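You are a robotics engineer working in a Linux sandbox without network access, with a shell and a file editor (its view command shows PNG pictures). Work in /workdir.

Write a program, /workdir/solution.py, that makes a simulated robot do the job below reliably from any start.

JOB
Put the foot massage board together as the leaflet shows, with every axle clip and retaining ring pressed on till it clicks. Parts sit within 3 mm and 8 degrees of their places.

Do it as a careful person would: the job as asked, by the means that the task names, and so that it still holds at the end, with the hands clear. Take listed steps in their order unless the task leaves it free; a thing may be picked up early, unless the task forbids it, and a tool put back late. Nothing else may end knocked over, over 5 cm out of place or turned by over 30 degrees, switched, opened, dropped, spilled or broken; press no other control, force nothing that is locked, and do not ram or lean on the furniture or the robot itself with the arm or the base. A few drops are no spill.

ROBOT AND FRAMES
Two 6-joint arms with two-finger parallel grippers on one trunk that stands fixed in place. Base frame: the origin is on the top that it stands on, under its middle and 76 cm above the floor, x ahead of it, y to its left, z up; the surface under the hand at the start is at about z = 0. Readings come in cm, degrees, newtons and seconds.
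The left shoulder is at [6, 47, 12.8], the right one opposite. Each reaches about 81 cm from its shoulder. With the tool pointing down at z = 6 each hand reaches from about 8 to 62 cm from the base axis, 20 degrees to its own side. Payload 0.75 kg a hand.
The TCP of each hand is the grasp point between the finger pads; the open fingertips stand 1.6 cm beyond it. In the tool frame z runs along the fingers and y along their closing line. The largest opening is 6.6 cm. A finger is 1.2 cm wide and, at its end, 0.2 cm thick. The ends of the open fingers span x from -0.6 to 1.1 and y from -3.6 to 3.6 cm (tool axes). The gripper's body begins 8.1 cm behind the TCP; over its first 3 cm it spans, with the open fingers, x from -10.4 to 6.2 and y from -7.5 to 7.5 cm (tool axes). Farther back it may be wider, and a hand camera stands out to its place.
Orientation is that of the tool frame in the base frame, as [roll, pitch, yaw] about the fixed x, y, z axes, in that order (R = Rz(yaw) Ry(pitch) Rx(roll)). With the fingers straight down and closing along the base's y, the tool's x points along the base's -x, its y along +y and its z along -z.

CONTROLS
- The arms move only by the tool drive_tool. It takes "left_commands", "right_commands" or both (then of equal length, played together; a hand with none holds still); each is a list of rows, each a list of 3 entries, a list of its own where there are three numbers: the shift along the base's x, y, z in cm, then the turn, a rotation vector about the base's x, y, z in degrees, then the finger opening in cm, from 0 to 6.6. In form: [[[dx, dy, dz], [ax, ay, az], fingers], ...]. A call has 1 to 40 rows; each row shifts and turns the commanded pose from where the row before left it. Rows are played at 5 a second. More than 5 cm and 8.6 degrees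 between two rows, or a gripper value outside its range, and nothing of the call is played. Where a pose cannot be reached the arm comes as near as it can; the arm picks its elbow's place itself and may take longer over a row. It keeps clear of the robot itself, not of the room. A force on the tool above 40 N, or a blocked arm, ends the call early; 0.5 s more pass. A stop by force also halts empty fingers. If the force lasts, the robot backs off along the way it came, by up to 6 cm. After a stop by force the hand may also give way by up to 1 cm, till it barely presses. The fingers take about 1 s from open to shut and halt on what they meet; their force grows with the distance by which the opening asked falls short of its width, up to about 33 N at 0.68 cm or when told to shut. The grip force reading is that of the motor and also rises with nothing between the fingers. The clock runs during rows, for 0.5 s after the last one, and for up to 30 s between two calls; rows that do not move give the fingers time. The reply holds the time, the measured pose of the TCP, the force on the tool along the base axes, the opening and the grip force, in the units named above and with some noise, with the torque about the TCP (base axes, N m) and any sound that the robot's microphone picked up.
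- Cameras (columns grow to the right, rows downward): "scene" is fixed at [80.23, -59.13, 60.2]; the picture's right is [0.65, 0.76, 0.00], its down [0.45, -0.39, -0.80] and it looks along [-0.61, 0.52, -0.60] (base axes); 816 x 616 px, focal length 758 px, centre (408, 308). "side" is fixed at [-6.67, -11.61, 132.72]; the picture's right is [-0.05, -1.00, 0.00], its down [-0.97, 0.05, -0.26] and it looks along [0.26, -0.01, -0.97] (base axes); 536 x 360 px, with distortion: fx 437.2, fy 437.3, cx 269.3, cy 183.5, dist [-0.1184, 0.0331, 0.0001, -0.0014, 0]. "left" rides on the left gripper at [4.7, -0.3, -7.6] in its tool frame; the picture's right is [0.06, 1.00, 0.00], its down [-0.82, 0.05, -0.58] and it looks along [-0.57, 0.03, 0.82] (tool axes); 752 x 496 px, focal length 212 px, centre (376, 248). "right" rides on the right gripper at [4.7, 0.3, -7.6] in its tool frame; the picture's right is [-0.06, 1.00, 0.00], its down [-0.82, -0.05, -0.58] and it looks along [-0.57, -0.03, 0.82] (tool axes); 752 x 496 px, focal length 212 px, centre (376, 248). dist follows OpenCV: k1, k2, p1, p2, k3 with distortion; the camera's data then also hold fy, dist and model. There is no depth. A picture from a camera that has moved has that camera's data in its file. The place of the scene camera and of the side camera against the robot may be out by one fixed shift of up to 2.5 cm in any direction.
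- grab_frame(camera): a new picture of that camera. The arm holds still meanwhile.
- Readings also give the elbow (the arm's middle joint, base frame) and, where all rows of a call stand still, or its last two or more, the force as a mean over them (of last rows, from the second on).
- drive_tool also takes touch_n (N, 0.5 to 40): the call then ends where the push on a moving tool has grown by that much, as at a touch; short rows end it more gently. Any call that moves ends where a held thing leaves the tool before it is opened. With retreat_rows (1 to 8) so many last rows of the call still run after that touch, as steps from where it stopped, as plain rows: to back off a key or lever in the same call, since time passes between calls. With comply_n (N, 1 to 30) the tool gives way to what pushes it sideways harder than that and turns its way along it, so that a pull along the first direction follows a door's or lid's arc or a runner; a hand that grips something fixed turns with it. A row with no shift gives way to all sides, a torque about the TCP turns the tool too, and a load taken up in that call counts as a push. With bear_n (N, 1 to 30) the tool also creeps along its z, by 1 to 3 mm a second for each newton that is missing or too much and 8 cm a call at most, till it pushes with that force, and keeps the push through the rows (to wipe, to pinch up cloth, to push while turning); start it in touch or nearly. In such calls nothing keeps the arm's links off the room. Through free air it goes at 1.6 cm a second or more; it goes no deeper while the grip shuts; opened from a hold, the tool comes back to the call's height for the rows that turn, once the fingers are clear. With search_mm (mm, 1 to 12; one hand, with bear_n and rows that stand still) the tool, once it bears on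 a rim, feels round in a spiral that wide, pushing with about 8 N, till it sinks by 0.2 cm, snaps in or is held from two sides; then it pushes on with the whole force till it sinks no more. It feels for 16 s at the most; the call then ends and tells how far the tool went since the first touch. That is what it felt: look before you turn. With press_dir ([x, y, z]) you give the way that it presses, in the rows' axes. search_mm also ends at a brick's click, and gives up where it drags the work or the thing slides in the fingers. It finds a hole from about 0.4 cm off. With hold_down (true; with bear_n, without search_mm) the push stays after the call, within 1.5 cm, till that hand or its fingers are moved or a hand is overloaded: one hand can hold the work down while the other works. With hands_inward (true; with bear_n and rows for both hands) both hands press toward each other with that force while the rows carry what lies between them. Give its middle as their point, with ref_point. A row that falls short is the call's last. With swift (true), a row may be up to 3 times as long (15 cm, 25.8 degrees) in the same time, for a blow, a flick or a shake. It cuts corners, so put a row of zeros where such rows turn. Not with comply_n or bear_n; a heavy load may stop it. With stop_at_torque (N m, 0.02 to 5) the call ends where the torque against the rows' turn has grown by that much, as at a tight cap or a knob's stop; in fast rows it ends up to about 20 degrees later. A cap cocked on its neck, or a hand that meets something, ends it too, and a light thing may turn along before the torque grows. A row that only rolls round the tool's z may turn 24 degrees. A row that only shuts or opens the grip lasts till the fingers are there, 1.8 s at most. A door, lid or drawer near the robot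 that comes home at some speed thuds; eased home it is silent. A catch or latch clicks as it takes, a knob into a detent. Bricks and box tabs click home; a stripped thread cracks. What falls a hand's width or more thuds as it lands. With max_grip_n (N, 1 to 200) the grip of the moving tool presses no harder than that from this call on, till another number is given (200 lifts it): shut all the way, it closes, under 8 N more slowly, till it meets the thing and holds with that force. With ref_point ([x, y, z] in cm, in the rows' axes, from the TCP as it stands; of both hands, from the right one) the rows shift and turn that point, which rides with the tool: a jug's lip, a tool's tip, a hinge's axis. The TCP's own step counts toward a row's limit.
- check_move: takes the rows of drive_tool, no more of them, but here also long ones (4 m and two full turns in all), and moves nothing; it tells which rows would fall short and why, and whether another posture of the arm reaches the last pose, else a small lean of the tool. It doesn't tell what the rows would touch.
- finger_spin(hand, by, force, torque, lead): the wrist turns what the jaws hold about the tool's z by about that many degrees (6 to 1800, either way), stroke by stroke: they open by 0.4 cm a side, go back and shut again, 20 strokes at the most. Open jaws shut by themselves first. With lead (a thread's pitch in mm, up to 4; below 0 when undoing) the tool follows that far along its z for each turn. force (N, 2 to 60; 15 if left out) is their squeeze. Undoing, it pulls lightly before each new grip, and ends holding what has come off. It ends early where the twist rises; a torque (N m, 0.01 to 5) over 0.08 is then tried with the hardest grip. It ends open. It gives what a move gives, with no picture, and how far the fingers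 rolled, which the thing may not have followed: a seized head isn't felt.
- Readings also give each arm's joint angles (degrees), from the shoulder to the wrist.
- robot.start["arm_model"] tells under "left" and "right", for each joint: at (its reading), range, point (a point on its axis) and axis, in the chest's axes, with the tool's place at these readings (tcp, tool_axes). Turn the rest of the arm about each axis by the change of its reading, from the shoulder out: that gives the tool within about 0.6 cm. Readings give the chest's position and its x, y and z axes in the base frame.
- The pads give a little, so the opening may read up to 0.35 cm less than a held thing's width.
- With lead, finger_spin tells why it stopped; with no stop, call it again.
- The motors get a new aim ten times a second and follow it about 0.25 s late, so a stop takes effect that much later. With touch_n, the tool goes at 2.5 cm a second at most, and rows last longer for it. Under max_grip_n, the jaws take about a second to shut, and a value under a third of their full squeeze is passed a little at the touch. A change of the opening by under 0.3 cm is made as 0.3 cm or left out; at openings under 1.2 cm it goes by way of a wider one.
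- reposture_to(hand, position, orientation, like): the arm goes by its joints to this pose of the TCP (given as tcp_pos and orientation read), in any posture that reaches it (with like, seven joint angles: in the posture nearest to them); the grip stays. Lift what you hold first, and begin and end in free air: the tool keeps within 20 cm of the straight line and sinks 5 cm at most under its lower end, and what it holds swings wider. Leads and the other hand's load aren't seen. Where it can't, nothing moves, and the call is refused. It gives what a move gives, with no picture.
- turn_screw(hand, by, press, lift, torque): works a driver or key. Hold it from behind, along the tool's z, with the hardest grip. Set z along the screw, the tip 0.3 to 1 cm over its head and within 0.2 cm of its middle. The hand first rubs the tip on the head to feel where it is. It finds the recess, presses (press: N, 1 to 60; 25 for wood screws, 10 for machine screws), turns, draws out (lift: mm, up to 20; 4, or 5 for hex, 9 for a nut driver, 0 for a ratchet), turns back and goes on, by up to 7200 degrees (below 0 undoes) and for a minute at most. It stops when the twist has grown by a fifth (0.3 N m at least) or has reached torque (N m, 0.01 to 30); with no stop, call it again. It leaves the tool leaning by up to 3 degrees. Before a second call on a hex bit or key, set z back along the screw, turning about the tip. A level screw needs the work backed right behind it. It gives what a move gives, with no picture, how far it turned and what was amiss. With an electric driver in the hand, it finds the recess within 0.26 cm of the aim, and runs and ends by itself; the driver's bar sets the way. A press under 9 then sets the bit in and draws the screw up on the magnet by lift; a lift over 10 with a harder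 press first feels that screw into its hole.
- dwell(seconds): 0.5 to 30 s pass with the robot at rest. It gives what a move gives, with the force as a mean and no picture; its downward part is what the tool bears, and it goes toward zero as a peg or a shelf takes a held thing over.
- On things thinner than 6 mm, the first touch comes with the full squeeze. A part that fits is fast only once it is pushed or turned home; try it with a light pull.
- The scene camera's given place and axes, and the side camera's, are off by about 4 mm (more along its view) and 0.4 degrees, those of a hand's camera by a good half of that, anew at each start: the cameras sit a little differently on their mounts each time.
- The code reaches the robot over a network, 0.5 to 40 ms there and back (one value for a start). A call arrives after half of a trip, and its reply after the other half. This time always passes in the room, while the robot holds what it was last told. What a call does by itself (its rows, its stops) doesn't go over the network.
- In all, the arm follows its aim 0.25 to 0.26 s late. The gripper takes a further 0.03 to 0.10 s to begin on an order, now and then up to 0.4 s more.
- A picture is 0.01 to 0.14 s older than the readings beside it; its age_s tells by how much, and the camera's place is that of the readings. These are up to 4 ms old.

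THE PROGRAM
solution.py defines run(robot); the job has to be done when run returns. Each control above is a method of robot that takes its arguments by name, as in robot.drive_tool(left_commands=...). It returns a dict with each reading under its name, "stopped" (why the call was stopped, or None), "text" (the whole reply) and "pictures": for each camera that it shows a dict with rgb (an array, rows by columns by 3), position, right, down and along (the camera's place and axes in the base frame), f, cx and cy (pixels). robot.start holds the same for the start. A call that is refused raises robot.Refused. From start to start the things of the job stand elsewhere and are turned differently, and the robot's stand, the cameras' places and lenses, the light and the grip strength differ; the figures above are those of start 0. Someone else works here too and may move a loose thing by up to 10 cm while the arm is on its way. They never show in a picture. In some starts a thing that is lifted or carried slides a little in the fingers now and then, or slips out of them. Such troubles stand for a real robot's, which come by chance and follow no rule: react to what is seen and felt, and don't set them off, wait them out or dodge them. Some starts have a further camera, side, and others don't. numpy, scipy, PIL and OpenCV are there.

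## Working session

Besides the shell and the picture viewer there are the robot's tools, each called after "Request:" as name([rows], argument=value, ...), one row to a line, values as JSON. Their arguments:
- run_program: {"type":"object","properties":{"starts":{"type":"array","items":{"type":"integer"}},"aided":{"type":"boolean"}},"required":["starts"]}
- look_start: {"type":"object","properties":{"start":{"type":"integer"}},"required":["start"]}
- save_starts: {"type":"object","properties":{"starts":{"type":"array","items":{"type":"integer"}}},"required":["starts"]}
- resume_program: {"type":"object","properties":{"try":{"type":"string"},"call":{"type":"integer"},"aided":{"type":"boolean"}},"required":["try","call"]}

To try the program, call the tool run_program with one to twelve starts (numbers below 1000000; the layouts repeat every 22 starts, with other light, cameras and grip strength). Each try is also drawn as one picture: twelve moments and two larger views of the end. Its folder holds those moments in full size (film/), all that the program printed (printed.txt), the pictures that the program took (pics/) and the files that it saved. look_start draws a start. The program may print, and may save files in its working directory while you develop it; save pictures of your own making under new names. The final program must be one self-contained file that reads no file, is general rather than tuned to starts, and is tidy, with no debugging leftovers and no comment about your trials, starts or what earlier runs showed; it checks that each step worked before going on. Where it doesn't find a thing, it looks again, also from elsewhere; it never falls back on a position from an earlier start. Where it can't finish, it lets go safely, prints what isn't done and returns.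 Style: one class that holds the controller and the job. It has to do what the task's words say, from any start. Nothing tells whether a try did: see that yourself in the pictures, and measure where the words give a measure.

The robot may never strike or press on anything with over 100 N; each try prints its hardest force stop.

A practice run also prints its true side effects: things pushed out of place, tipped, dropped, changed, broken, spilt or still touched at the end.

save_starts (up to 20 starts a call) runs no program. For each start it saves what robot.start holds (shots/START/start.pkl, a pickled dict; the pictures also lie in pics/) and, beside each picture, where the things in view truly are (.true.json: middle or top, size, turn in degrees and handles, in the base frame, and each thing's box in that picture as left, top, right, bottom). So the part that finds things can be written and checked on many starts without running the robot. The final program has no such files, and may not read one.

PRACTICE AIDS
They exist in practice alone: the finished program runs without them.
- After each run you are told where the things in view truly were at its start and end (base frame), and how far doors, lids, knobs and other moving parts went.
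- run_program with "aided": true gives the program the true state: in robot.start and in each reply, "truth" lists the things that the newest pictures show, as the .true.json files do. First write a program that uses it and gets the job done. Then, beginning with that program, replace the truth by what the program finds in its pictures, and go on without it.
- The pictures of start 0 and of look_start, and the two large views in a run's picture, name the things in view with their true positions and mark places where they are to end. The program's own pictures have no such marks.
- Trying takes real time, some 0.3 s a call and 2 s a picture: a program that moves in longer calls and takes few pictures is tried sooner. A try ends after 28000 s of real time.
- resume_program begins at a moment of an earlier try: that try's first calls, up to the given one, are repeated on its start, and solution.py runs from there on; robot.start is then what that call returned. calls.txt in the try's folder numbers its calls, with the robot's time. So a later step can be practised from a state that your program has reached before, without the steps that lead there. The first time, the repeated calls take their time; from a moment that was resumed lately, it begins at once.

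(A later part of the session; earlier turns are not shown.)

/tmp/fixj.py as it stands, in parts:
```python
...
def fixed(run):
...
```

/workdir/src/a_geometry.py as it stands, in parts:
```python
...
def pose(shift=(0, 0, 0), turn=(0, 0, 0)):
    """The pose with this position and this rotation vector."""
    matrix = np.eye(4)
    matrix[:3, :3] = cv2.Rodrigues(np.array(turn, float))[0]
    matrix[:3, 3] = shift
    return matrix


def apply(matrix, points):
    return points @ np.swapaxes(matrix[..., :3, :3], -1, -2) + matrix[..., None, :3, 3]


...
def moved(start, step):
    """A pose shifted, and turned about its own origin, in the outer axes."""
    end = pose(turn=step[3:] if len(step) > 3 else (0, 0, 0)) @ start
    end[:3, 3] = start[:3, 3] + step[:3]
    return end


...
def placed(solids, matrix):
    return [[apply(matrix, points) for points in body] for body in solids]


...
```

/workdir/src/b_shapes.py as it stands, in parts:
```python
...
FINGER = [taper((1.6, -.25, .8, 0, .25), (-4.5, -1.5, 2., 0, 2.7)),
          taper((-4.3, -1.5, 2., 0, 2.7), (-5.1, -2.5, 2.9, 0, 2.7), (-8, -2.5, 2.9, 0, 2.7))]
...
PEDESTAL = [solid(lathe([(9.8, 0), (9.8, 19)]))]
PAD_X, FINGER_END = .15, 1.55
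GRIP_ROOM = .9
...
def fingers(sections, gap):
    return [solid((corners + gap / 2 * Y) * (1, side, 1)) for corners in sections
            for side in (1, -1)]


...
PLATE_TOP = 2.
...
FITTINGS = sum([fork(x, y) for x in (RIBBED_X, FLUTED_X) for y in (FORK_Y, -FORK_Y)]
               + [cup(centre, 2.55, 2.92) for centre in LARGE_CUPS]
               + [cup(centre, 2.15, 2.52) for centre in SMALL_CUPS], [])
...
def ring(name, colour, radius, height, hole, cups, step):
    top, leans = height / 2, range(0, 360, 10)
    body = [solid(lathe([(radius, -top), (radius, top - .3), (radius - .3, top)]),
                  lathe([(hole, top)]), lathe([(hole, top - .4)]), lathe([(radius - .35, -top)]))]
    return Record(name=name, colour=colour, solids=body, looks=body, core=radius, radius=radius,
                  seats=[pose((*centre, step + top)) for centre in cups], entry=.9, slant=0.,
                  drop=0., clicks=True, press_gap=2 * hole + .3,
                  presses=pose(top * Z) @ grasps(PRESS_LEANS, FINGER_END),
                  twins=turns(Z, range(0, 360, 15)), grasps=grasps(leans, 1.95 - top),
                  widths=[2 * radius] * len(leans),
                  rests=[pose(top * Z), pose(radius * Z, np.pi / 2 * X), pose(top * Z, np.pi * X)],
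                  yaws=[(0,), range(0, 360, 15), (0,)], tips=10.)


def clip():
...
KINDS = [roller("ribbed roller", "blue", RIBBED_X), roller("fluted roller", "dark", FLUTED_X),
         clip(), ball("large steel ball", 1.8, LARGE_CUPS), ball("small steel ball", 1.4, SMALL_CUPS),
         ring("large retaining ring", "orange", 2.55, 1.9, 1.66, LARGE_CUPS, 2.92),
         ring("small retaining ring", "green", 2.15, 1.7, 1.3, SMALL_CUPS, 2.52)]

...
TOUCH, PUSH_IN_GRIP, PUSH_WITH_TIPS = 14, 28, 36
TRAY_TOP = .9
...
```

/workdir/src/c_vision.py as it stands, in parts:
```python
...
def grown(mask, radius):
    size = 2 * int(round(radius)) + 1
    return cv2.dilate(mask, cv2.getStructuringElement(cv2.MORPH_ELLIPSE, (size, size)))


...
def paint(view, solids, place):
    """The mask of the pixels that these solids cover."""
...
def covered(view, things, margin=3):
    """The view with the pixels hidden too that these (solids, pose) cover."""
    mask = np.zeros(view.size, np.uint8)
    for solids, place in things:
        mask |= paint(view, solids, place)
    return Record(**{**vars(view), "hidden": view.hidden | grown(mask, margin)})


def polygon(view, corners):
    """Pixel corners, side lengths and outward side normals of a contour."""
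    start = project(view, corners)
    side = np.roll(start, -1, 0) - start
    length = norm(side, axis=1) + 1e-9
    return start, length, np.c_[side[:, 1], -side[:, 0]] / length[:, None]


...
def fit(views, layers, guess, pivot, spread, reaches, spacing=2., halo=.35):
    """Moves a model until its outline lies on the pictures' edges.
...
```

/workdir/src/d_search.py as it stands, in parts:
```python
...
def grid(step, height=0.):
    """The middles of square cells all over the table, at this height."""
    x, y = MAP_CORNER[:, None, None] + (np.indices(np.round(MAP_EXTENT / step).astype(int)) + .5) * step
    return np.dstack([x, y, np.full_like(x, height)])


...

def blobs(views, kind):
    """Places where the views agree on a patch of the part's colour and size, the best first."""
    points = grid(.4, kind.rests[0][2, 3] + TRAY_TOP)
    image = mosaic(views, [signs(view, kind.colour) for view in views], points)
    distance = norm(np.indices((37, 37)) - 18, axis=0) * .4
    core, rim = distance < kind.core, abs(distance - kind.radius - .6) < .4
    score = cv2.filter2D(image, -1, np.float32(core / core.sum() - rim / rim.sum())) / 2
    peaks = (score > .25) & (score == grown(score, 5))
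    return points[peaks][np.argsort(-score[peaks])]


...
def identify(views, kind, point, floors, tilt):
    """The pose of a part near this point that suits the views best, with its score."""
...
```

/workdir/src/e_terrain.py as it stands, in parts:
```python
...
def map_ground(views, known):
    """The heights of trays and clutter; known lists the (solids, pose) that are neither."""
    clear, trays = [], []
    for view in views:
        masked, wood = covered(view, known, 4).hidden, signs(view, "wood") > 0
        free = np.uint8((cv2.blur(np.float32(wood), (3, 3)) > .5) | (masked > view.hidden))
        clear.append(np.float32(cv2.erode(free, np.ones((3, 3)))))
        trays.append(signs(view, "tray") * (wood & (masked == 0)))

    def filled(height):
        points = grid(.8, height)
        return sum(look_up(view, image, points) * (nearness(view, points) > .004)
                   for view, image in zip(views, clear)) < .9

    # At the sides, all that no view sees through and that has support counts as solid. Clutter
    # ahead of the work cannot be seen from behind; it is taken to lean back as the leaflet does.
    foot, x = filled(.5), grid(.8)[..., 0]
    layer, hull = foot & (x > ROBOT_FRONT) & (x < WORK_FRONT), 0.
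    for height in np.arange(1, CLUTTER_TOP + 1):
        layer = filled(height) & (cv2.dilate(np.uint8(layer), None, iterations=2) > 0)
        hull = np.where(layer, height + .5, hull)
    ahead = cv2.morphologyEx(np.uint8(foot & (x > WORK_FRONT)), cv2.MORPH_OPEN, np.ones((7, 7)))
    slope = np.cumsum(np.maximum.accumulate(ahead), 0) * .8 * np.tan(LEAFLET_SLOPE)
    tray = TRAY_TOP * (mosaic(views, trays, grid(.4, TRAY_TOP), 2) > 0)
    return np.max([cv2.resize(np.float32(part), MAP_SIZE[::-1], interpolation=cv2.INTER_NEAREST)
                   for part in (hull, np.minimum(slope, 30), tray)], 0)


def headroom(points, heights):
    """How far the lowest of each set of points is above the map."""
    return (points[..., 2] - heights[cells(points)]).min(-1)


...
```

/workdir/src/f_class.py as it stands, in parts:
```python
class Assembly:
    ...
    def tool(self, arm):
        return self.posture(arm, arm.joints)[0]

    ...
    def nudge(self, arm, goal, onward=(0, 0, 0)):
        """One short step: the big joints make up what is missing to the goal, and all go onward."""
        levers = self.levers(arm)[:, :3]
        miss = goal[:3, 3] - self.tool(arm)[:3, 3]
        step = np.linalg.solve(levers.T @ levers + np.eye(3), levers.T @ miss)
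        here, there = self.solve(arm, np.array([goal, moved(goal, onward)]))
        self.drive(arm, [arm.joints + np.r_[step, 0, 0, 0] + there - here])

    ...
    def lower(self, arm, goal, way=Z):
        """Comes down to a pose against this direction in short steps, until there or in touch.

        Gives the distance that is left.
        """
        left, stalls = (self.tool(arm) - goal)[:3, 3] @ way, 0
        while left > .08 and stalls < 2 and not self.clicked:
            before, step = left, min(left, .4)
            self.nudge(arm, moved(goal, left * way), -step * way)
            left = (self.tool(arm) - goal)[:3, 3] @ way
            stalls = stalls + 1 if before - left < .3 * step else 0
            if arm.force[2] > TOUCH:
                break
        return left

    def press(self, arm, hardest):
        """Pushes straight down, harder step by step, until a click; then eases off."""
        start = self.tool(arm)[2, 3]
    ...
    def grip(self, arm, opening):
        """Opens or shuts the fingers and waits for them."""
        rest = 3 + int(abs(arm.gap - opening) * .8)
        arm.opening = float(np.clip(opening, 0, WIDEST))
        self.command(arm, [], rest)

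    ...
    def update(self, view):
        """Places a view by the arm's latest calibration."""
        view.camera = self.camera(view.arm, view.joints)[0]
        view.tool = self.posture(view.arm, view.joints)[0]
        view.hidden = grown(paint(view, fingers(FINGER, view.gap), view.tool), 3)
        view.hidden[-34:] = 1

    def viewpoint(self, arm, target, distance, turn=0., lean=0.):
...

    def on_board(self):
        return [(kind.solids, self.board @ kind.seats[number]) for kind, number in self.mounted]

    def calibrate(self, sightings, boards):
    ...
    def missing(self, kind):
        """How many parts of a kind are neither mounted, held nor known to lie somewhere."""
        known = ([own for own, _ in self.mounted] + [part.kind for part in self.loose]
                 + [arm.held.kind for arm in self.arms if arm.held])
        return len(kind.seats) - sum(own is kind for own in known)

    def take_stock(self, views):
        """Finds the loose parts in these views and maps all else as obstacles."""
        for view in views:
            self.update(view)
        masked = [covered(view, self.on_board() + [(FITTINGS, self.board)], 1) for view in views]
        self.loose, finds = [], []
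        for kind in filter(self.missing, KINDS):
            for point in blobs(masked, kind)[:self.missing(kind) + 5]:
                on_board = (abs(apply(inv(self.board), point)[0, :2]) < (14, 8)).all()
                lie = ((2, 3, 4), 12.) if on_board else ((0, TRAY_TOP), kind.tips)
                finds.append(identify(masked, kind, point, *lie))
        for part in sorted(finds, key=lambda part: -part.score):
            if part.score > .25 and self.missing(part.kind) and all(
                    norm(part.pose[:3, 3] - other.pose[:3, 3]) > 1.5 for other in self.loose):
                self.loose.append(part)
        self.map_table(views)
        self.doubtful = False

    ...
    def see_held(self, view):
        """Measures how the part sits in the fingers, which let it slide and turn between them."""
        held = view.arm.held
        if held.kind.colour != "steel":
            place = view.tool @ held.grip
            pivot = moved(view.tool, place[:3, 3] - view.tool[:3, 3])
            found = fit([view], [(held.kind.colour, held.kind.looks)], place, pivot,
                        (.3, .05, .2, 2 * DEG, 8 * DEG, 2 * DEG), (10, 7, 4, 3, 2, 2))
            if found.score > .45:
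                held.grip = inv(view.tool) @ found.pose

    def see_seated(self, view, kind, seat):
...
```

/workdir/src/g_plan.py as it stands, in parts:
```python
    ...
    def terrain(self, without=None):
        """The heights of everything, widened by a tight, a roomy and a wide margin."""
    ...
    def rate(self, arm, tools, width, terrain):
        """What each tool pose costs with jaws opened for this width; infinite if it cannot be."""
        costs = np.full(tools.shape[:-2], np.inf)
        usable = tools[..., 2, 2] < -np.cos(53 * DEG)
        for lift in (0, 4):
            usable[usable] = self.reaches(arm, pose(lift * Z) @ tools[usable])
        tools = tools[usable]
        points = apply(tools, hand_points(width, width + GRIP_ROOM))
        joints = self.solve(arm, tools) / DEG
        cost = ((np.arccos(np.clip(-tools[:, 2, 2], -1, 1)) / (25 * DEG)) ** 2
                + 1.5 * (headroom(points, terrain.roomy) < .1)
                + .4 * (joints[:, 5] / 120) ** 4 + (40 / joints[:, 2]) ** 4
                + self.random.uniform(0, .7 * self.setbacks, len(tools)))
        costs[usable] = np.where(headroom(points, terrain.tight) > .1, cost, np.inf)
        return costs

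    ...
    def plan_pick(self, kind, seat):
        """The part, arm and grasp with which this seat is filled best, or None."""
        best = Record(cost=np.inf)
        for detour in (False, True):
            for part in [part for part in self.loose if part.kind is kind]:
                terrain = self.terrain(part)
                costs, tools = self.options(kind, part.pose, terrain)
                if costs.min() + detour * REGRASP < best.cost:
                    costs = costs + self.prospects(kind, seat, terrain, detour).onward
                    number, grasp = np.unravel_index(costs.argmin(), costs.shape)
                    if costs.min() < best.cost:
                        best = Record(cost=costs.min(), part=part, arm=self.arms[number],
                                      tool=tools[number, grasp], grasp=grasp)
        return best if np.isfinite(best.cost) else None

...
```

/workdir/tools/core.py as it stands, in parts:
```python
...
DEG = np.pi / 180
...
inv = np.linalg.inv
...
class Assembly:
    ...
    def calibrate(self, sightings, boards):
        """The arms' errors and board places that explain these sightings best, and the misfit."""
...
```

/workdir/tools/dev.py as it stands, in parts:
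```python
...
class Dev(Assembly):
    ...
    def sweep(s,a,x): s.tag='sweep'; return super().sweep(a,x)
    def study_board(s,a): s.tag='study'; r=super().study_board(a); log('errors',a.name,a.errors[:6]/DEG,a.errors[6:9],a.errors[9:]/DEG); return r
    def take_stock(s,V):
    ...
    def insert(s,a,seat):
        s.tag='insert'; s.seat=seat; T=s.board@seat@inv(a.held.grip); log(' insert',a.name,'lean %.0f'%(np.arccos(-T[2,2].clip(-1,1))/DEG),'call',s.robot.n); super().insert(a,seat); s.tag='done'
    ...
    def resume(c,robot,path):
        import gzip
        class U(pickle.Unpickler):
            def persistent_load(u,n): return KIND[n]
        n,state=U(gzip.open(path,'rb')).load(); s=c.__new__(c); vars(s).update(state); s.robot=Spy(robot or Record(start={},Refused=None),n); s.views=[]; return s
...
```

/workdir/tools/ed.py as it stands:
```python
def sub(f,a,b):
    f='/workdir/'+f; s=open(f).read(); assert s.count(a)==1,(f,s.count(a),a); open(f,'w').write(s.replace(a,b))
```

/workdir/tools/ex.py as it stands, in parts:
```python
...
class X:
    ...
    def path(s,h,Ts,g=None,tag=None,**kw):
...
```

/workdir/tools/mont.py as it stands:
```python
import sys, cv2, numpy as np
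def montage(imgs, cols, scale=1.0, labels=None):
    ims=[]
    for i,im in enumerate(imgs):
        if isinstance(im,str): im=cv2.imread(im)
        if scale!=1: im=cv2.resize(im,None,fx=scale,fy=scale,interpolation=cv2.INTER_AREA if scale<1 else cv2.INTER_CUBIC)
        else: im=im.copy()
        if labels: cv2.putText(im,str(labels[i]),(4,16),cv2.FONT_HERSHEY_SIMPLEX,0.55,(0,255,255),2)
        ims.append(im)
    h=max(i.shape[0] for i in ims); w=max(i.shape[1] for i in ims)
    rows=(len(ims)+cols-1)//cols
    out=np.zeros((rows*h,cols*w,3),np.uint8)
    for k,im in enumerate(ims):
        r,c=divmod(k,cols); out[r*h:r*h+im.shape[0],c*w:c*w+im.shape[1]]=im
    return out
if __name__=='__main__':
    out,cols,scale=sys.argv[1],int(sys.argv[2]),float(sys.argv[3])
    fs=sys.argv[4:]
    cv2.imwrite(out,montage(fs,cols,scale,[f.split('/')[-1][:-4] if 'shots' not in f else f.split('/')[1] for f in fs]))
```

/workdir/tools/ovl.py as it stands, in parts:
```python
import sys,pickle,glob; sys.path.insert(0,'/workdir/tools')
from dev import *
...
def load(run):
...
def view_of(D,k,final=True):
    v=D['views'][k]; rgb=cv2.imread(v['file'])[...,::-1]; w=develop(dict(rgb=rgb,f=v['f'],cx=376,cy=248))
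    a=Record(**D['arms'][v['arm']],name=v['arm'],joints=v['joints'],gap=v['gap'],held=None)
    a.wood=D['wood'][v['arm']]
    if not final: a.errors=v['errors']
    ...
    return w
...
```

```bash
cd /workdir && cat > /tmp/ed2.py <<'E'
import sys; sys.path.insert(0,'/workdir/tools')
from ed import sub
f='src/f_class.py'
sub(f,'''        held = view.arm.held
        if held.kind.colour != "steel":
            place = view.tool @ held.grip
            pivot = moved(view.tool, place[:3, 3] - view.tool[:3, 3])
            found = fit([view], [(held.kind.colour, held.kind.looks)], place, pivot,
                        (.3, .05, .2, 2 * DEG, 8 * DEG, 2 * DEG), (10, 7, 4, 3, 2, 2))
            if found.score > .45:
                held.grip = inv(view.tool) @ found.pose
''','''        held, colour = view.arm.held, view.arm.held.kind.colour
        if colour == "steel":
            return
        if colour != "dark":
            view = covered(unmasked(view), self.on_board("steel"), 1)
        jaws = np.array([(-9, -1, -9), (9, 1, 9)]) * (1, view.gap / 2 + PAD_GIVE, 1) + held.grip[1, 3] * Y
        looks = [[points.clip(*jaws) for points in body] for body in placed(held.kind.looks, held.grip)]
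        found = fit([view], [(colour, looks)], view.tool, view.tool @ pose(held.grip[:3, 3]),
                    (.3, .05, .25, 2 * DEG, 8 * DEG, 2 * DEG), (10, 7, 4, 3, 2, 2), halo=.2)
        if found.score > .45:
            held.grip = inv(view.tool) @ found.pose @ held.grip
''')
sub(f,'''        view.hidden = grown(paint(view, fingers(FINGER, view.gap), view.tool), 3)
        view.hidden[-34:] = 1
''','''        view.hidden = covered(unmasked(view), [(fingers(FINGER, view.gap), view.tool)]).hidden
''')
sub('src/c_vision.py','''def polygon(view, corners):''','''def unmasked(view):
    """The view with nothing hidden but its lowest rows, which show the gripper's body."""
    hidden = np.zeros(view.size, np.uint8)
    hidden[-34:] = 1
    return Record(**{**vars(view), "hidden": hidden})


def polygon(view, corners):''')
sub('src/b_shapes.py','PAD_X, FINGER_END = .15, 1.55','PAD_X, PAD_GIVE, FINGER_END = .15, .04, 1.55')
sub('src/b_shapes.py','"orange", 2.55, 1.9, 1.66,','"orange", 2.57, 1.9, 1.7,')
sub('src/b_shapes.py','"green", 2.15, 1.7, 1.3,','"green", 2.17, 1.7, 1.33,')
sub('src/b_shapes.py','press_gap=2 * hole + .3','press_gap=2 * hole + .25')
sub(f,'''    def on_board(self):
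        return [(kind.solids, self.board @ kind.seats[number]) for kind, number in self.mounted]
''','''    def on_board(self, colour=None):
        """The (solids, pose) of the mounted parts, or of those of one colour."""
        return [(kind.solids, self.board @ kind.seats[number]) for kind, number in self.mounted
                if colour in (None, kind.colour)]

    def over_board(self, point):
        return (abs(apply(inv(self.board), point)[0, :2]) < (14, 8)).all()
''')
sub(f,'''        masked = [covered(view, self.on_board() + [(FITTINGS, self.board)], 1) for view in views]
        self.loose, finds = [], []
        for kind in filter(self.missing, KINDS):
            for point in blobs(masked, kind)[:self.missing(kind) + 5]:
                on_board = (abs(apply(inv(self.board), point)[0, :2]) < (14, 8)).all()
                lie = ((2, 3, 4), 12.) if on_board else ((0, TRAY_TOP), kind.tips)
                finds.append(identify(masked, kind, point, *lie))
''','''        self.loose, finds = [], []
        for kind in filter(self.missing, KINDS):
            alike = self.on_board(kind.colour) + [(FITTINGS, self.board)] * (kind.colour in ("dark", "steel"))
            masked = [covered(view, alike) for view in views]
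            for point in blobs(masked, kind, TRAY_TOP)[:self.missing(kind) + 5]:
                if not self.over_board(point):
                    finds.append(identify(masked, kind, point, (0, TRAY_TOP), kind.tips))
            for point in list(filter(self.over_board, blobs(masked, kind, PLATE_TOP + 1.2)))[:2]:
                finds.append(identify(masked, kind, point, PLATE_TOP + np.arange(4) * .8, 12.))
''')
sub('src/d_search.py','''def blobs(views, kind):
    """Places where the views agree on a patch of the part's colour and size, the best first."""
    points = grid(.4, kind.rests[0][2, 3] + TRAY_TOP)''','''def blobs(views, kind, floor):
    """Places where the views agree on a patch of the part's colour and size, the best first."""
    points = grid(.4, kind.rests[0][2, 3] + floor)''')
sub(f,'''        left, stalls = (self.tool(arm) - goal)[:3, 3] @ way, 0
        while left > .08 and stalls < 2 and not self.clicked:
            before, step = left, min(left, .4)
            self.nudge(arm, moved(goal, left * way), -step * way)
            left = (self.tool(arm) - goal)[:3, 3] @ way
            stalls = stalls + 1 if before - left < .3 * step else 0
            if arm.force[2] > TOUCH:
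                break
        return left
''','''        left = (self.tool(arm) - goal)[:3, 3] @ way
        for _ in range(int(left / .4) + 6):
            if left < .08 or self.clicked or arm.force[2] > TOUCH:
                break
            self.nudge(arm, moved(goal, left * way), -min(left, .4) * way)
            left = (self.tool(arm) - goal)[:3, 3] @ way
        return left
''')
g='src/g_plan.py'
sub(g,'''        costs[usable] = np.where(headroom(points, terrain.tight) > .1, cost, np.inf)
''','''        clear = headroom(points, terrain.tight) > .1 - .1 * min(self.setbacks, 3)
        costs[usable] = np.where(clear, cost, np.inf)
''')
sub(g,'''        """The part, arm and grasp with which this seat is filled best, or None."""
        best = Record(cost=np.inf)
        for detour in (False, True):
            for part in [part for part in self.loose if part.kind is kind]:
''','''        """The best part, arm and grasp for this seat, or None; parts astray on the board first."""
        best, parts = Record(cost=np.inf), [part for part in self.loose if part.kind is kind]
        for detour in (False, True):
            for part in [part for part in parts if self.over_board(part.pose[:3, 3])] or parts:
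''')
sub('src/e_terrain.py','tray = TRAY_TOP * (mosaic','tray = (TRAY_TOP - .1) * (mosaic')
E
python /tmp/ed2.py && ./build.sh && cat > /tmp/st.py <<'E'
import sys,time; sys.path.insert(0,'/workdir/tools')
from ovl import *
import dev; dev.log=print
run,ck,a,b=sys.argv[1],sys.argv[2],int(sys.argv[3]),int(sys.argv[4])
D=load(run); s=Dev.resume(None,f'/workdir/runs/{run}/ck_{ck}.pkl')
V=[view_of(D,k,False) for k in range(a,b)]
for v in V: v.gap=v.arm.gap
s.boards=[D['boards'][min(2,len(D['boards'])-1)]]
_id=core.identify
def spy(views,kind,point,floors,tilt):
    r=_id(views,kind,point,floors,tilt)
    if len(floors)>2: print('  onboard',kind.name,point,'%.2f'%r.score,(inv(s.board)@r.pose)[:3,3],r.pose[2,:3])
    return r
core.identify=spy
t=time.process_time(); s.take_stock(V); print(time.process_time()-t)
E
python /tmp/st.py 022_start20 2_0 51 69
```

```text
  onboard axle clip [ 10.6  -17.4    4.03] 0.37 [-9.92  5.25  4.23] [-0.02  0.    1.  ]
  onboard large steel ball [ 35.4 -23.4   5. ] 0.07 [12.14 -5.72  3.72] [ 0. -0.  1.]
  onboard large steel ball [ 32.2 -11.    5. ] 0.04 [12.48  5.22  3.72] [0. 0. 1.]
  onboard small steel ball [ 35.4 -23.4   4.6] 0.10 [12.18 -5.89  4.64] [-0. -0.  1.]
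  onboard small steel ball [ 32.6 -21.    4.6] 0.00 [10.4  -5.23  3.4 ] [0. 0. 1.]
stock 12 missing 0 call 175 sightings 38 epochs 1
    0.78 axle clip [23.07  4.95  1.81] up [-0.    0.01  1.  ]
    0.72 axle clip [22.79 13.74  1.8 ] up [-0. -0.  1.]
    0.69 small retaining ring [ 27.71 -50.52   1.43] up [-0.    0.01  1.  ]
    0.66 small retaining ring [ 38.49 -41.71   1.47] up [-0.04 -0.01  1.  ]
    0.62 small steel ball [ 25.57 -44.53   2.28] up [0. 0. 1.]
    0.59 large retaining ring [ 37.19 -50.83   1.52] up [-0.03 -0.02  1.  ]
    0.58 large retaining ring [ 28.68 -38.89   1.5 ] up [ 0.03 -0.04  1.  ]
    0.56 small steel ball [ 21.02 -44.43   2.27] up [0. 0. 1.]
    0.56 large steel ball [ 21.15 -38.23   2.66] up [-0.  0.  1.]
    0.53 axle clip [20.83  7.98  1.62] up [ 0.01  1.   -0.02]
    0.49 large steel ball [ 20.84 -50.61   1.83] up [-0. -0.  1.]
    0.37 axle clip [ 10.91 -17.65   4.23] up [-0.02  0.    1.  ]
5.907216285
```

```bash
cd /workdir && cat > /tmp/c3.py <<'E'
import sys,time; sys.path.insert(0,'/workdir/tools'); sys.path.insert(0,'/tmp')
from ovl import *
from fixj import fixed
for run in('022_start20','022_start12','022_start7'):
    D=fixed(run); s=Dev.resume(None,f'/workdir/runs/{run}/ck_0_0.pkl')
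    for a in s.arms: a.errors=np.r_[a.usual,0,0]; a.usual=a.errors.copy(); a.doubt=np.r_[a.doubt[:9],[.3*DEG]*5]
    S=D['sightings'][:29]
    for q in S: q.board=0
    m0=0; out=[]; B=[D['boards'][0]]
    for n in range(1,30):
        st,m=s.calibrate(S[:n],B); s.arms[0].errors,s.arms[1].errors=st[:14],st[14:28]; B=[st[28:]]; out.append(m-m0); m0=m
    print(run,np.round(out).astype(int),st[:6]/DEG,st[12:14]/DEG,st[14:20]/DEG,st[26:28]/DEG,st[28:30])
E
python /tmp/c3.py; sed -i "s/a.errors\[6:9\],a.errors\[9:\]\/DEG)/a.errors[6:9],a.errors[9:]\/DEG)/" tools/dev.py; cp tools/core.py versions/v2.py
```

```text
Traceback (most recent call last):
  File "/tmp/c3.py", line 5, in <module>
    D=fixed(run); s=Dev.resume(None,f'/workdir/runs/{run}/ck_0_0.pkl')
  File "/tmp/fixj.py", line 15, in fixed
    T=forward(A['shoulder'],q)[0]; T[:3,3]=p
      ~~~~~~~^^^^^^^^^^^^^^^^^
  File "/workdir/tools/core.py", line 92, in forward
    hinges.append((tool[:3, 3], tool[:3, :3] @ axis))
                   ~~~~^^^^^^^
IndexError: too many indices for array: array is 1-dimensional, but 2 were indexed
```

Request:
run_program(starts=[20,12,3,10,6,4,21,11], aided=true)

```text
start 20: the program ran to its end; ended at 963 s after 654 calls; force stops 0; side effects: none; picture: runs/023_start20/film.png
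truly, at the start (base frame, cm): massage board middle [21.5, -19.5, 2.4], turned 16.0 degrees; ribbed roller middle [32.9, 4.1, 2.8], turned -87.0 degrees; fluted roller middle [32.5, 12.1, 2.8], turned -87.0 degrees; large steel ball middle [21.0, -37.8, 2.7], turned -90.0 degrees; large steel ball middle [21.0, -50.2, 2.7], turned -90.0 degrees; small steel ball middle [21.0, -44.0, 2.3], turned -90.0 degrees; small steel ball middle [25.6, -44.0, 2.3], turned -179.0 degrees; axle clip middle [21.9, 14.1, 1.8], turned 3.0 degrees; axle clip middle [20.0, 8.3, 1.6], turned 4.0 degrees; axle clip middle [22.3, 5.3, 1.8], turned 3.0 degrees; axle clip middle [22.5, 0.9, 1.8], turned 3.0 degrees; large retaining ring middle [28.5, -38.4, 1.8], turned -90.0 degrees; large retaining ring middle [37.1, -50.2, 1.8], turned -176.0 degrees; small retaining ring middle [38.3, -41.1, 1.7], turned -162.0 degrees; small retaining ring middle [27.7, -50.0, 1.7], turned -90.0 degrees; table box left latch middle [28.7, -57.7, 11.9], turned to 148.0 degrees (shut 0.0, open 150.0)
truly, at the end (base frame, cm): massage board middle [21.5, -19.4, 2.4], turned 16.0 degrees; ribbed roller middle [11.8, -22.1, 4.1], turned 16.0 degrees; fluted roller middle [18.2, -20.3, 4.1], turned -164.0 degrees; large steel ball middle [24.0, -14.8, 3.8], turned -53.0 degrees; large steel ball middle [32.3, -20.2, 3.8], turned -85.0 degrees; small steel ball middle [30.3, -13.0, 3.4], turned -29.0 degrees; small steel ball middle [25.9, -21.9, 3.4], turned -132.0 degrees; axle clip middle [16.7, -15.1, 4.4], turned 15.0 degrees; axle clip middle [19.6, -25.5, 4.4], turned -164.0 degrees; axle clip middle [13.3, -27.2, 4.4], turned 16.0 degrees; axle clip middle [10.4, -16.8, 4.4], turned 16.0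 degrees; large retaining ring middle [24.0, -14.8, 3.9], turned -46.0 degrees; large retaining ring middle [32.3, -20.2, 3.9], turned -143.0 degrees; small retaining ring middle [26.0, -22.0, 3.5], turned -106.0 degrees; small retaining ring middle [30.3, -13.1, 3.5], turned -51.0 degrees; table box left latch middle [28.7, -57.7, 11.9], turned to 148.0 degrees (shut 0.0, open 150.0)
truly, parts that move: table box left latch turns from 0 (shut) to 150 (open) degrees: 148 at the start, 148 to 148 on the way, 148 at the end

start 12: the program ran to its end; ended at 773 s after 542 calls; force stops 0; side effects: none; picture: runs/023_start12/film.png
truly, at the start (base frame, cm): massage board middle [27.5, -13.0, 2.4], turned -90.0 degrees; ribbed roller middle [31.2, 9.2, 2.8], turned -87.0 degrees; fluted roller middle [30.7, 17.2, 2.8], turned -87.0 degrees; large steel ball middle [21.0, -32.8, 2.7], turned -90.0 degrees; large steel ball middle [21.0, -45.2, 2.7], turned -90.0 degrees; small steel ball middle [21.0, -39.0, 2.3], turned -90.0 degrees; small steel ball middle [28.5, -39.0, 2.3], turned -90.0 degrees; axle clip middle [20.0, 19.1, 1.8], turned 3.0 degrees; axle clip middle [20.1, 15.6, 1.6], turned -84.0 degrees; axle clip middle [20.6, 10.3, 1.8], turned 3.0 degrees; axle clip middle [22.2, 6.9, 1.6], turned -90.0 degrees; large retaining ring middle [28.4, -32.3, 1.8], turned -163.0 degrees; large retaining ring middle [39.8, -47.8, 1.4], turned 173.0 degrees; small retaining ring middle [38.2, -37.2, 1.7], turned -14.0 degrees; small retaining ring middle [27.7, -45.0, 1.7], turned -90.0 degrees; tee shirt middle [48.6, 36.0, 2.2], its own corners (two of the hem, then the upper outer ends) [[74.1, 24.6, 0.3], [74.0, 40.9, 0.9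], [39.6, 45.5, 3.5], [38.5, 25.3, 4.6]], the middle of its top edge [26.5, 36.4, 0.8], 34% lying open
truly, at the end (base frame, cm): massage board middle [27.4, -12.9, 2.4], turned -89.0 degrees; ribbed roller middle [27.4, -2.9, 4.1], turned -89.0 degrees; fluted roller middle [27.3, -9.3, 4.1], turned -89.0 degrees; large steel ball middle [31.1, -16.5, 3.8], turned -89.0 degrees; large steel ball middle [23.7, -23.1, 3.8], turned -85.0 degrees; small steel ball middle [23.7, -16.5, 3.4], turned -60.0 degrees; small steel ball middle [31.1, -23.0, 3.4], turned -60.0 degrees; axle clip middle [32.7, -2.8, 4.4], turned -89.0 degrees; axle clip middle [32.8, -9.3, 4.4], turned 90.0 degrees; axle clip middle [21.9, -2.9, 4.4], turned 90.0 degrees; axle clip middle [22.0, -9.4, 4.4], turned 91.0 degrees; large retaining ring middle [31.1, -16.5, 3.9], turned -118.0 degrees; large retaining ring middle [23.8, -23.1, 3.9], turned 157.0 degrees; small retaining ring middle [23.7, -16.5, 3.5], turned 67.0 degrees; small retaining ring middle [31.2, -23.1, 3.5], turned -73.0 degrees; table box left latch middle [28.7, -52.7, 11.9], turned to 148.0 degrees (shut 0.0, open 150.0)
truly, parts that move: table box left latch turns from 0 (shut) to 150 (open) degrees: 148 at the start, 148 to 148 on the way, 148 at the end

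start 3: the program ran to its end; ended at 637 s after 452 calls; force stops 0; side effects: fm ring1 is still touched; picture: runs/023_start3/film.png
truly, at the start (base frame, cm): massage board middle [29.0, 2.7, 2.4], turned -174.0 degrees; ribbed roller middle [37.0, 19.1, 2.8], turned -90.0 degrees; fluted roller middle [37.0, 27.1, 2.8], turned -90.0 degrees; large steel ball middle [26.0, -22.8, 2.7], turned -90.0 degrees; large steel ball middle [26.0, -35.2, 2.7], turned -90.0 degrees; small steel ball middle [26.0, -29.0, 2.3], turned -90.0 degrees; small steel ball middle [33.5, -29.0, 2.3], turned -90.0 degrees; axle clip middle [26.5, 29.6, 1.8], turned 0.0 degrees; axle clip middle [26.5, 25.2, 1.8], turned 0.0 degrees; axle clip middle [26.5, 20.8, 1.8], turned 0.0 degrees; axle clip middle [26.5, 16.4, 1.8], turned 0.0 degrees; large retaining ring middle [33.5, -23.4, 1.8], turned -90.0 degrees; large retaining ring middle [45.0, -38.1, 1.4], turned -91.0 degrees; small retaining ring middle [41.4, -29.7, 1.7], turned -146.0 degrees; small retaining ring middle [32.7, -35.0, 1.7], turned -90.0 degrees; table box left latch middle [34.6, -42.4, 11.9], turned to 148.0 degrees (shut 0.0, open 150.0)
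truly, at the end (base frame, cm): massage board middle [28.9, 2.8, 2.4], turned -174.0 degrees; ribbed roller middle [38.9, 3.9, 4.1], turned -174.0 degrees; fluted roller middle [32.5, 3.2, 4.1], turned -174.0 degrees; large steel ball middle [25.7, -1.2, 3.8], turned -70.0 degrees; large steel ball middle [18.4, 5.4, 3.8], turned -70.0 degrees; small steel ball middle [24.9, 6.0, 3.4], turned -24.0 degrees; small steel ball middle [19.2, -1.9, 3.4], turned -40.0 degrees; axle clip middle [31.9, 8.5, 4.4], turned 6.0 degrees; axle clip middle [38.3, 9.2, 4.4], turned 5.0 degrees; axle clip middle [33.0, -2.2, 4.4], turned 6.0 degrees; axle clip middle [39.5, -1.5, 4.4], turned -174.0 degrees; large retaining ring middle [25.8, -1.3, 3.9], turned -46.0 degrees; large retaining ring middle [49.5, -38.5, 33.7], turned -86.0 degrees; small retaining ring middle [41.4, -29.7, 1.7], turned -146.0 degrees; small retaining ring middle [32.7, -35.0, 1.7], turned -90.0 degrees; table box left latch middle [34.6, -42.4, 11.9], turned to 148.0 degrees (shut 0.0, open 150.0)
truly, parts that move: table box left latch turns from 0 (shut) to 150 (open) degrees: 148 at the start, 148 to 148 on the way, 148 at the end

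start 10: the program ran to its end; ended at 949 s after 651 calls; force stops 0; side effects: none; picture: runs/023_start10/film.png
truly, at the start (base frame, cm): massage board middle [30.0, -3.2, 2.4], turned 95.0 degrees; ribbed roller middle [37.7, 19.4, 2.8], turned -90.0 degrees; fluted roller middle [37.8, 27.4, 2.8], turned -90.0 degrees; large steel ball middle [29.5, -32.2, 2.7], turned 154.0 degrees; large steel ball middle [26.0, -35.2, 2.7], turned -90.0 degrees; small steel ball middle [26.0, -29.0, 2.3], turned -90.0 degrees; small steel ball middle [33.5, -29.0, 2.3], turned -89.0 degrees; axle clip middle [27.3, 29.9, 1.8], turned 0.0 degrees; axle clip middle [27.3, 25.5, 1.8], turned 0.0 degrees; axle clip middle [27.2, 21.1, 1.8], turned 0.0 degrees; axle clip middle [24.2, 17.5, 1.6], turned 85.0 degrees; large retaining ring middle [33.5, -23.4, 1.8], turned -90.0 degrees; large retaining ring middle [43.4, -33.3, 1.8], turned 135.0 degrees; small retaining ring middle [42.8, -22.6, 1.7], turned 143.0 degrees; small retaining ring middle [32.7, -35.0, 1.7], turned -90.0 degrees; table box left latch middle [33.7, -42.7, 11.9], turned to 148.0 degrees (shut 0.0, open 150.0)
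truly, at the end (base frame, cm): massage board middle [29.9, -3.2, 2.4], turned 94.0 degrees; ribbed roller middle [30.6, -13.2, 4.1], turned -85.0 degrees; fluted roller middle [30.2, -6.7, 4.1], turned -86.0 degrees; large steel ball middle [26.0, 0.1, 3.8], turned -125.0 degrees; large steel ball middle [32.9, 7.2, 3.8], turned -54.0 degrees; small steel ball middle [33.3, 0.7, 3.4], turned -41.0 degrees; small steel ball middle [25.4, 6.7, 3.4], turned 109.0 degrees; axle clip middle [25.3, -13.6, 4.4], turned -86.0 degrees; axle clip middle [24.8, -7.1, 4.4], turned 94.0 degrees; axle clip middle [36.1, -12.8, 4.4], turned -85.0 degrees; axle clip middle [35.6, -6.3, 4.4], turned -86.0 degrees; large retaining ring middle [26.0, 0.1, 3.9], turned -51.0 degrees; large retaining ring middle [32.8, 7.3, 3.9], turned -150.0 degrees; small retaining ring middle [33.3, 0.7, 3.5], turned -171.0 degrees; small retaining ring middle [25.5, 6.7, 3.5], turned 34.0 degrees; table box left latch middle [33.7, -42.7, 11.9], turned to 148.0 degrees (shut 0.0, open 150.0)
truly, parts that move: table box left latch turns from 0 (shut) to 150 (open) degrees: 148 at the start, 148 to 148 on the way, 148 at the end

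start 6: the program ran to its end; ended at 720 s after 521 calls; force stops 0; side effects: none; picture: runs/023_start6/film.png
truly, at the start (base frame, cm): massage board middle [29.7, -13.1, 2.4], turned -91.0 degrees; ribbed roller middle [30.9, 7.8, 2.8], turned -90.0 degrees; fluted roller middle [30.9, 15.8, 2.8], turned -90.0 degrees; large steel ball middle [21.1, -32.8, 2.7], turned -93.0 degrees; large steel ball middle [20.5, -45.2, 2.7], turned -93.0 degrees; small steel ball middle [20.8, -39.0, 2.3], turned -93.0 degrees; small steel ball middle [28.2, -39.4, 2.3], turned -93.0 degrees; axle clip middle [20.4, 18.4, 1.8], turned 0.0 degrees; axle clip middle [20.4, 14.0, 1.8], turned 0.0 degrees; axle clip middle [20.4, 9.6, 1.8], turned 0.0 degrees; axle clip middle [20.3, 5.2, 1.8], turned 0.0 degrees; large retaining ring middle [28.5, -33.8, 1.8], turned -93.0 degrees; large retaining ring middle [34.5, -48.1, 1.8], turned 74.0 degrees; small retaining ring middle [35.4, -37.1, 1.7], turned -82.0 degrees; small retaining ring middle [27.2, -45.3, 1.7], turned -93.0 degrees; tee shirt middle [48.6, 36.0, 2.2], its own corners (two of the hem, then the upper outer ends) [[74.1, 24.6, 0.3], [74.0, 40.9, 0.9], [39.6, 45.5, 3.5], [38.5, 25.3, 4.6]], the middle of its top edge [26.5, 36.4, 0.8], 34% lying open
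truly, at the end (base frame, cm): massage board middle [29.7, -13.1, 2.4], turned -91.0 degrees; ribbed roller middle [29.9, -3.1, 4.1], turned -91.0 degrees; fluted roller middle [29.7, -9.6, 4.1], turned -91.0 degrees; large steel ball middle [33.3, -16.7, 3.8], turned -94.0 degrees; large steel ball middle [25.8, -23.2, 3.8], turned -116.0 degrees; small steel ball middle [25.9, -16.6, 3.4], turned -93.0 degrees; small steel ball middle [33.2, -23.4, 3.4], turned -79.0 degrees; axle clip middle [24.5, -3.0, 4.4], turned 88.0 degrees; axle clip middle [24.4, -9.5, 4.4], turned -91.0 degrees; axle clip middle [35.2, -9.7, 4.4], turned 89.0 degrees; axle clip middle [35.3, -3.2, 4.4], turned -91.0 degrees; large retaining ring middle [33.4, -16.8, 3.9], turned -177.0 degrees; large retaining ring middle [25.8, -23.2, 3.9], turned 104.0 degrees; small retaining ring middle [26.0, -16.6, 3.5], turned -22.0 degrees; small retaining ring middle [33.2, -23.4, 3.5], turned -82.0 degrees; table box left latch middle [28.7, -52.7, 11.9], turned to 148.0 degrees (shut 0.0, open 150.0)
truly, parts that move: table box left latch turns from 0 (shut) to 150 (open) degrees: 148 at the start, 148 to 148 on the way, 148 at the end

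start 4: the program ran to its end; ended at 826 s after 578 calls; force stops 0; side effects: none; picture: runs/023_start4/film.png
truly, at the start (base frame, cm): massage board middle [26.1, -21.2, 2.4], turned -179.0 degrees; ribbed roller middle [31.6, 2.7, 2.8], turned -93.0 degrees; fluted roller middle [32.0, 10.7, 2.8], turned -93.0 degrees; large steel ball middle [21.0, -37.8, 2.7], turned -90.0 degrees; large steel ball middle [21.0, -50.2, 2.7], turned -90.0 degrees; small steel ball middle [21.0, -44.0, 2.3], turned -90.0 degrees; small steel ball middle [28.5, -44.0, 2.3], turned -90.0 degrees; axle clip middle [19.8, 13.4, 1.6], turned 147.0 degrees; axle clip middle [21.5, 9.4, 1.8], turned -3.0 degrees; axle clip middle [21.2, 5.0, 1.8], turned -3.0 degrees; axle clip middle [21.0, 0.6, 1.8], turned -3.0 degrees; large retaining ring middle [28.5, -38.4, 1.8], turned -90.0 degrees; large retaining ring middle [35.5, -49.6, 1.8], turned -90.0 degrees; small retaining ring middle [35.9, -40.0, 1.7], turned -90.0 degrees; small retaining ring middle [27.7, -50.0, 1.7], turned -90.0 degrees; table box left latch middle [28.7, -57.7, 11.9], turned to 148.0 degrees (shut 0.0, open 150.0)
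truly, at the end (base frame, cm): massage board middle [26.1, -21.3, 2.4], turned -179.0 degrees; ribbed roller middle [36.1, -21.2, 4.1], turned 1.0 degrees; fluted roller middle [29.6, -21.3, 4.1], turned -179.0 degrees; large steel ball middle [22.5, -25.0, 3.8], turned -74.0 degrees; large steel ball middle [15.8, -17.8, 3.8], turned -54.0 degrees; small steel ball middle [16.0, -25.2, 3.4], turned -14.0 degrees; small steel ball middle [22.5, -17.6, 3.4], turned -24.0 degrees; axle clip middle [29.6, -15.9, 4.4], turned 1.0 degrees; axle clip middle [29.7, -26.7, 4.4], turned 1.0 degrees; axle clip middle [36.1, -15.8, 4.4], turned 1.0 degrees; axle clip middle [36.2, -26.6, 4.4], turned 1.0 degrees; large retaining ring middle [22.6, -25.0, 3.9], turned -57.0 degrees; large retaining ring middle [15.9, -17.7, 3.9], turned -55.0 degrees; small retaining ring middle [22.5, -17.6, 3.5], turned 6.0 degrees; small retaining ring middle [16.0, -25.1, 3.5], turned -55.0 degrees; table box left latch middle [28.7, -57.7, 11.9], turned to 148.0 degrees (shut 0.0, open 150.0)
truly, parts that move: table box left latch turns from 0 (shut) to 150 (open) degrees: 148 at the start, 148 to 148 on the way, 148 at the end

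start 21: the program ran to its end; ended at 854 s after 591 calls; force stops 0; side effects: none; picture: runs/023_start21/film.png
truly, at the start (base frame, cm): massage board middle [24.2, -11.0, 2.4], turned 165.0 degrees; ribbed roller middle [32.0, 9.1, 2.8], turned -90.0 degrees; fluted roller middle [32.0, 17.1, 2.8], turned -90.0 degrees; large steel ball middle [21.0, -32.8, 2.7], turned -90.0 degrees; large steel ball middle [21.0, -45.2, 2.7], turned -90.0 degrees; small steel ball middle [23.7, -39.2, 2.3], turned 174.0 degrees; small steel ball middle [28.5, -39.0, 2.3], turned -90.0 degrees; axle clip middle [21.5, 19.6, 1.8], turned 0.0 degrees; axle clip middle [21.5, 15.2, 1.8], turned 0.0 degrees; axle clip middle [21.5, 10.8, 1.8], turned 0.0 degrees; axle clip middle [21.5, 6.4, 1.8], turned 0.0 degrees; large retaining ring middle [28.5, -33.4, 1.8], turned -90.0 degrees; large retaining ring middle [37.9, -47.7, 1.6], turned 173.0 degrees; small retaining ring middle [37.2, -37.2, 1.7], turned 119.0 degrees; small retaining ring middle [27.7, -45.0, 1.7], turned -90.0 degrees; table box left latch middle [28.7, -52.7, 11.9], turned to 148.0 degrees (shut 0.0, open 150.0)
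truly, at the end (base frame, cm): massage board middle [24.2, -10.8, 2.4], turned 166.0 degrees; ribbed roller middle [33.9, -13.5, 4.1], turned -14.0 degrees; fluted roller middle [27.6, -11.8, 4.1], turned 166.0 degrees; large steel ball middle [19.8, -13.5, 3.8], turned -60.0 degrees; large steel ball middle [15.3, -4.7, 3.8], turned -71.0 degrees; small steel ball middle [13.4, -11.9, 3.4], turned -111.0 degrees; small steel ball middle [21.6, -6.4, 3.4], turned -45.0 degrees; axle clip middle [28.9, -6.5, 4.4], turned -14.0 degrees; axle clip middle [26.3, -16.9, 4.4], turned -15.0 degrees; axle clip middle [35.2, -8.1, 4.4], turned -15.0 degrees; axle clip middle [32.6, -18.5, 4.4], turned -14.0 degrees; large retaining ring middle [19.8, -13.5, 3.9], turned -36.0 degrees; large retaining ring middle [15.2, -4.8, 3.9], turned 67.0 degrees; small retaining ring middle [21.6, -6.4, 3.5], turned -111.0 degrees; small retaining ring middle [13.4, -11.9, 3.5], turned -70.0 degrees; table box left latch middle [28.7, -52.7, 11.9], turned to 148.0 degrees (shut 0.0, open 150.0)
truly, parts that move: table box left latch turns from 0 (shut) to 150 (open) degrees: 148 at the start, 148 to 148 on the way, 148 at the end

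start 11: the program ran to its end; ended at 728 s after 505 calls; force stops 0; side effects: none; picture: runs/023_start11/film.png
truly, at the start (base frame, cm): massage board middle [30.7, -13.8, 2.4], turned -89.0 degrees; ribbed roller middle [31.8, 9.2, 2.8], turned -88.0 degrees; fluted roller middle [31.5, 17.2, 2.8], turned -88.0 degrees; large steel ball middle [21.0, -32.8, 2.7], turned -90.0 degrees; large steel ball middle [21.0, -45.2, 2.7], turned -90.0 degrees; small steel ball middle [21.0, -39.0, 2.3], turned -90.0 degrees; small steel ball middle [28.5, -39.0, 2.3], turned -90.0 degrees; axle clip middle [20.9, 19.3, 1.8], turned 2.0 degrees; axle clip middle [21.1, 14.9, 1.8], turned 2.0 degrees; axle clip middle [18.8, 10.9, 1.6], turned -93.0 degrees; axle clip middle [21.4, 6.1, 1.8], turned 2.0 degrees; large retaining ring middle [28.5, -33.4, 1.8], turned -90.0 degrees; large retaining ring middle [37.6, -45.5, 1.8], turned -24.0 degrees; small retaining ring middle [38.9, -38.1, 1.7], turned 175.0 degrees; small retaining ring middle [27.7, -45.0, 1.7], turned -90.0 degrees; table box left latch middle [28.7, -52.7, 11.9], turned to 148.0 degrees (shut 0.0, open 150.0)
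truly, at the end (base frame, cm): massage board middle [30.7, -13.8, 2.4], turned -89.0 degrees; ribbed roller middle [30.5, -3.9, 4.1], turned -89.0 degrees; fluted roller middle [30.8, -10.3, 4.1], turned -89.0 degrees; large steel ball middle [34.4, -17.3, 3.8], turned -90.0 degrees; large steel ball middle [27.1, -24.1, 3.8], turned -85.0 degrees; small steel ball middle [27.1, -17.5, 3.4], turned -45.0 degrees; small steel ball middle [34.6, -24.0, 3.4], turned -106.0 degrees; axle clip middle [25.2, -3.9, 4.4], turned 91.0 degrees; axle clip middle [36.1, -10.2, 4.4], turned 92.0 degrees; axle clip middle [25.3, -10.4, 4.4], turned 90.0 degrees; axle clip middle [36.0, -3.7, 4.4], turned -88.0 degrees; large retaining ring middle [34.5, -17.4, 3.9], turned -38.0 degrees; large retaining ring middle [27.2, -24.1, 3.9], turned -41.0 degrees; small retaining ring middle [27.1, -17.5, 3.5], turned -133.0 degrees; small retaining ring middle [34.6, -24.0, 3.5], turned -56.0 degrees; table box left latch middle [28.7, -52.7, 11.9], turned to 148.0 degrees (shut 0.0, open 150.0)
truly, parts that move: table box left latch turns from 0 (shut) to 150 (open) degrees: 148 at the start, 148 to 148 on the way, 148 at the end
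```

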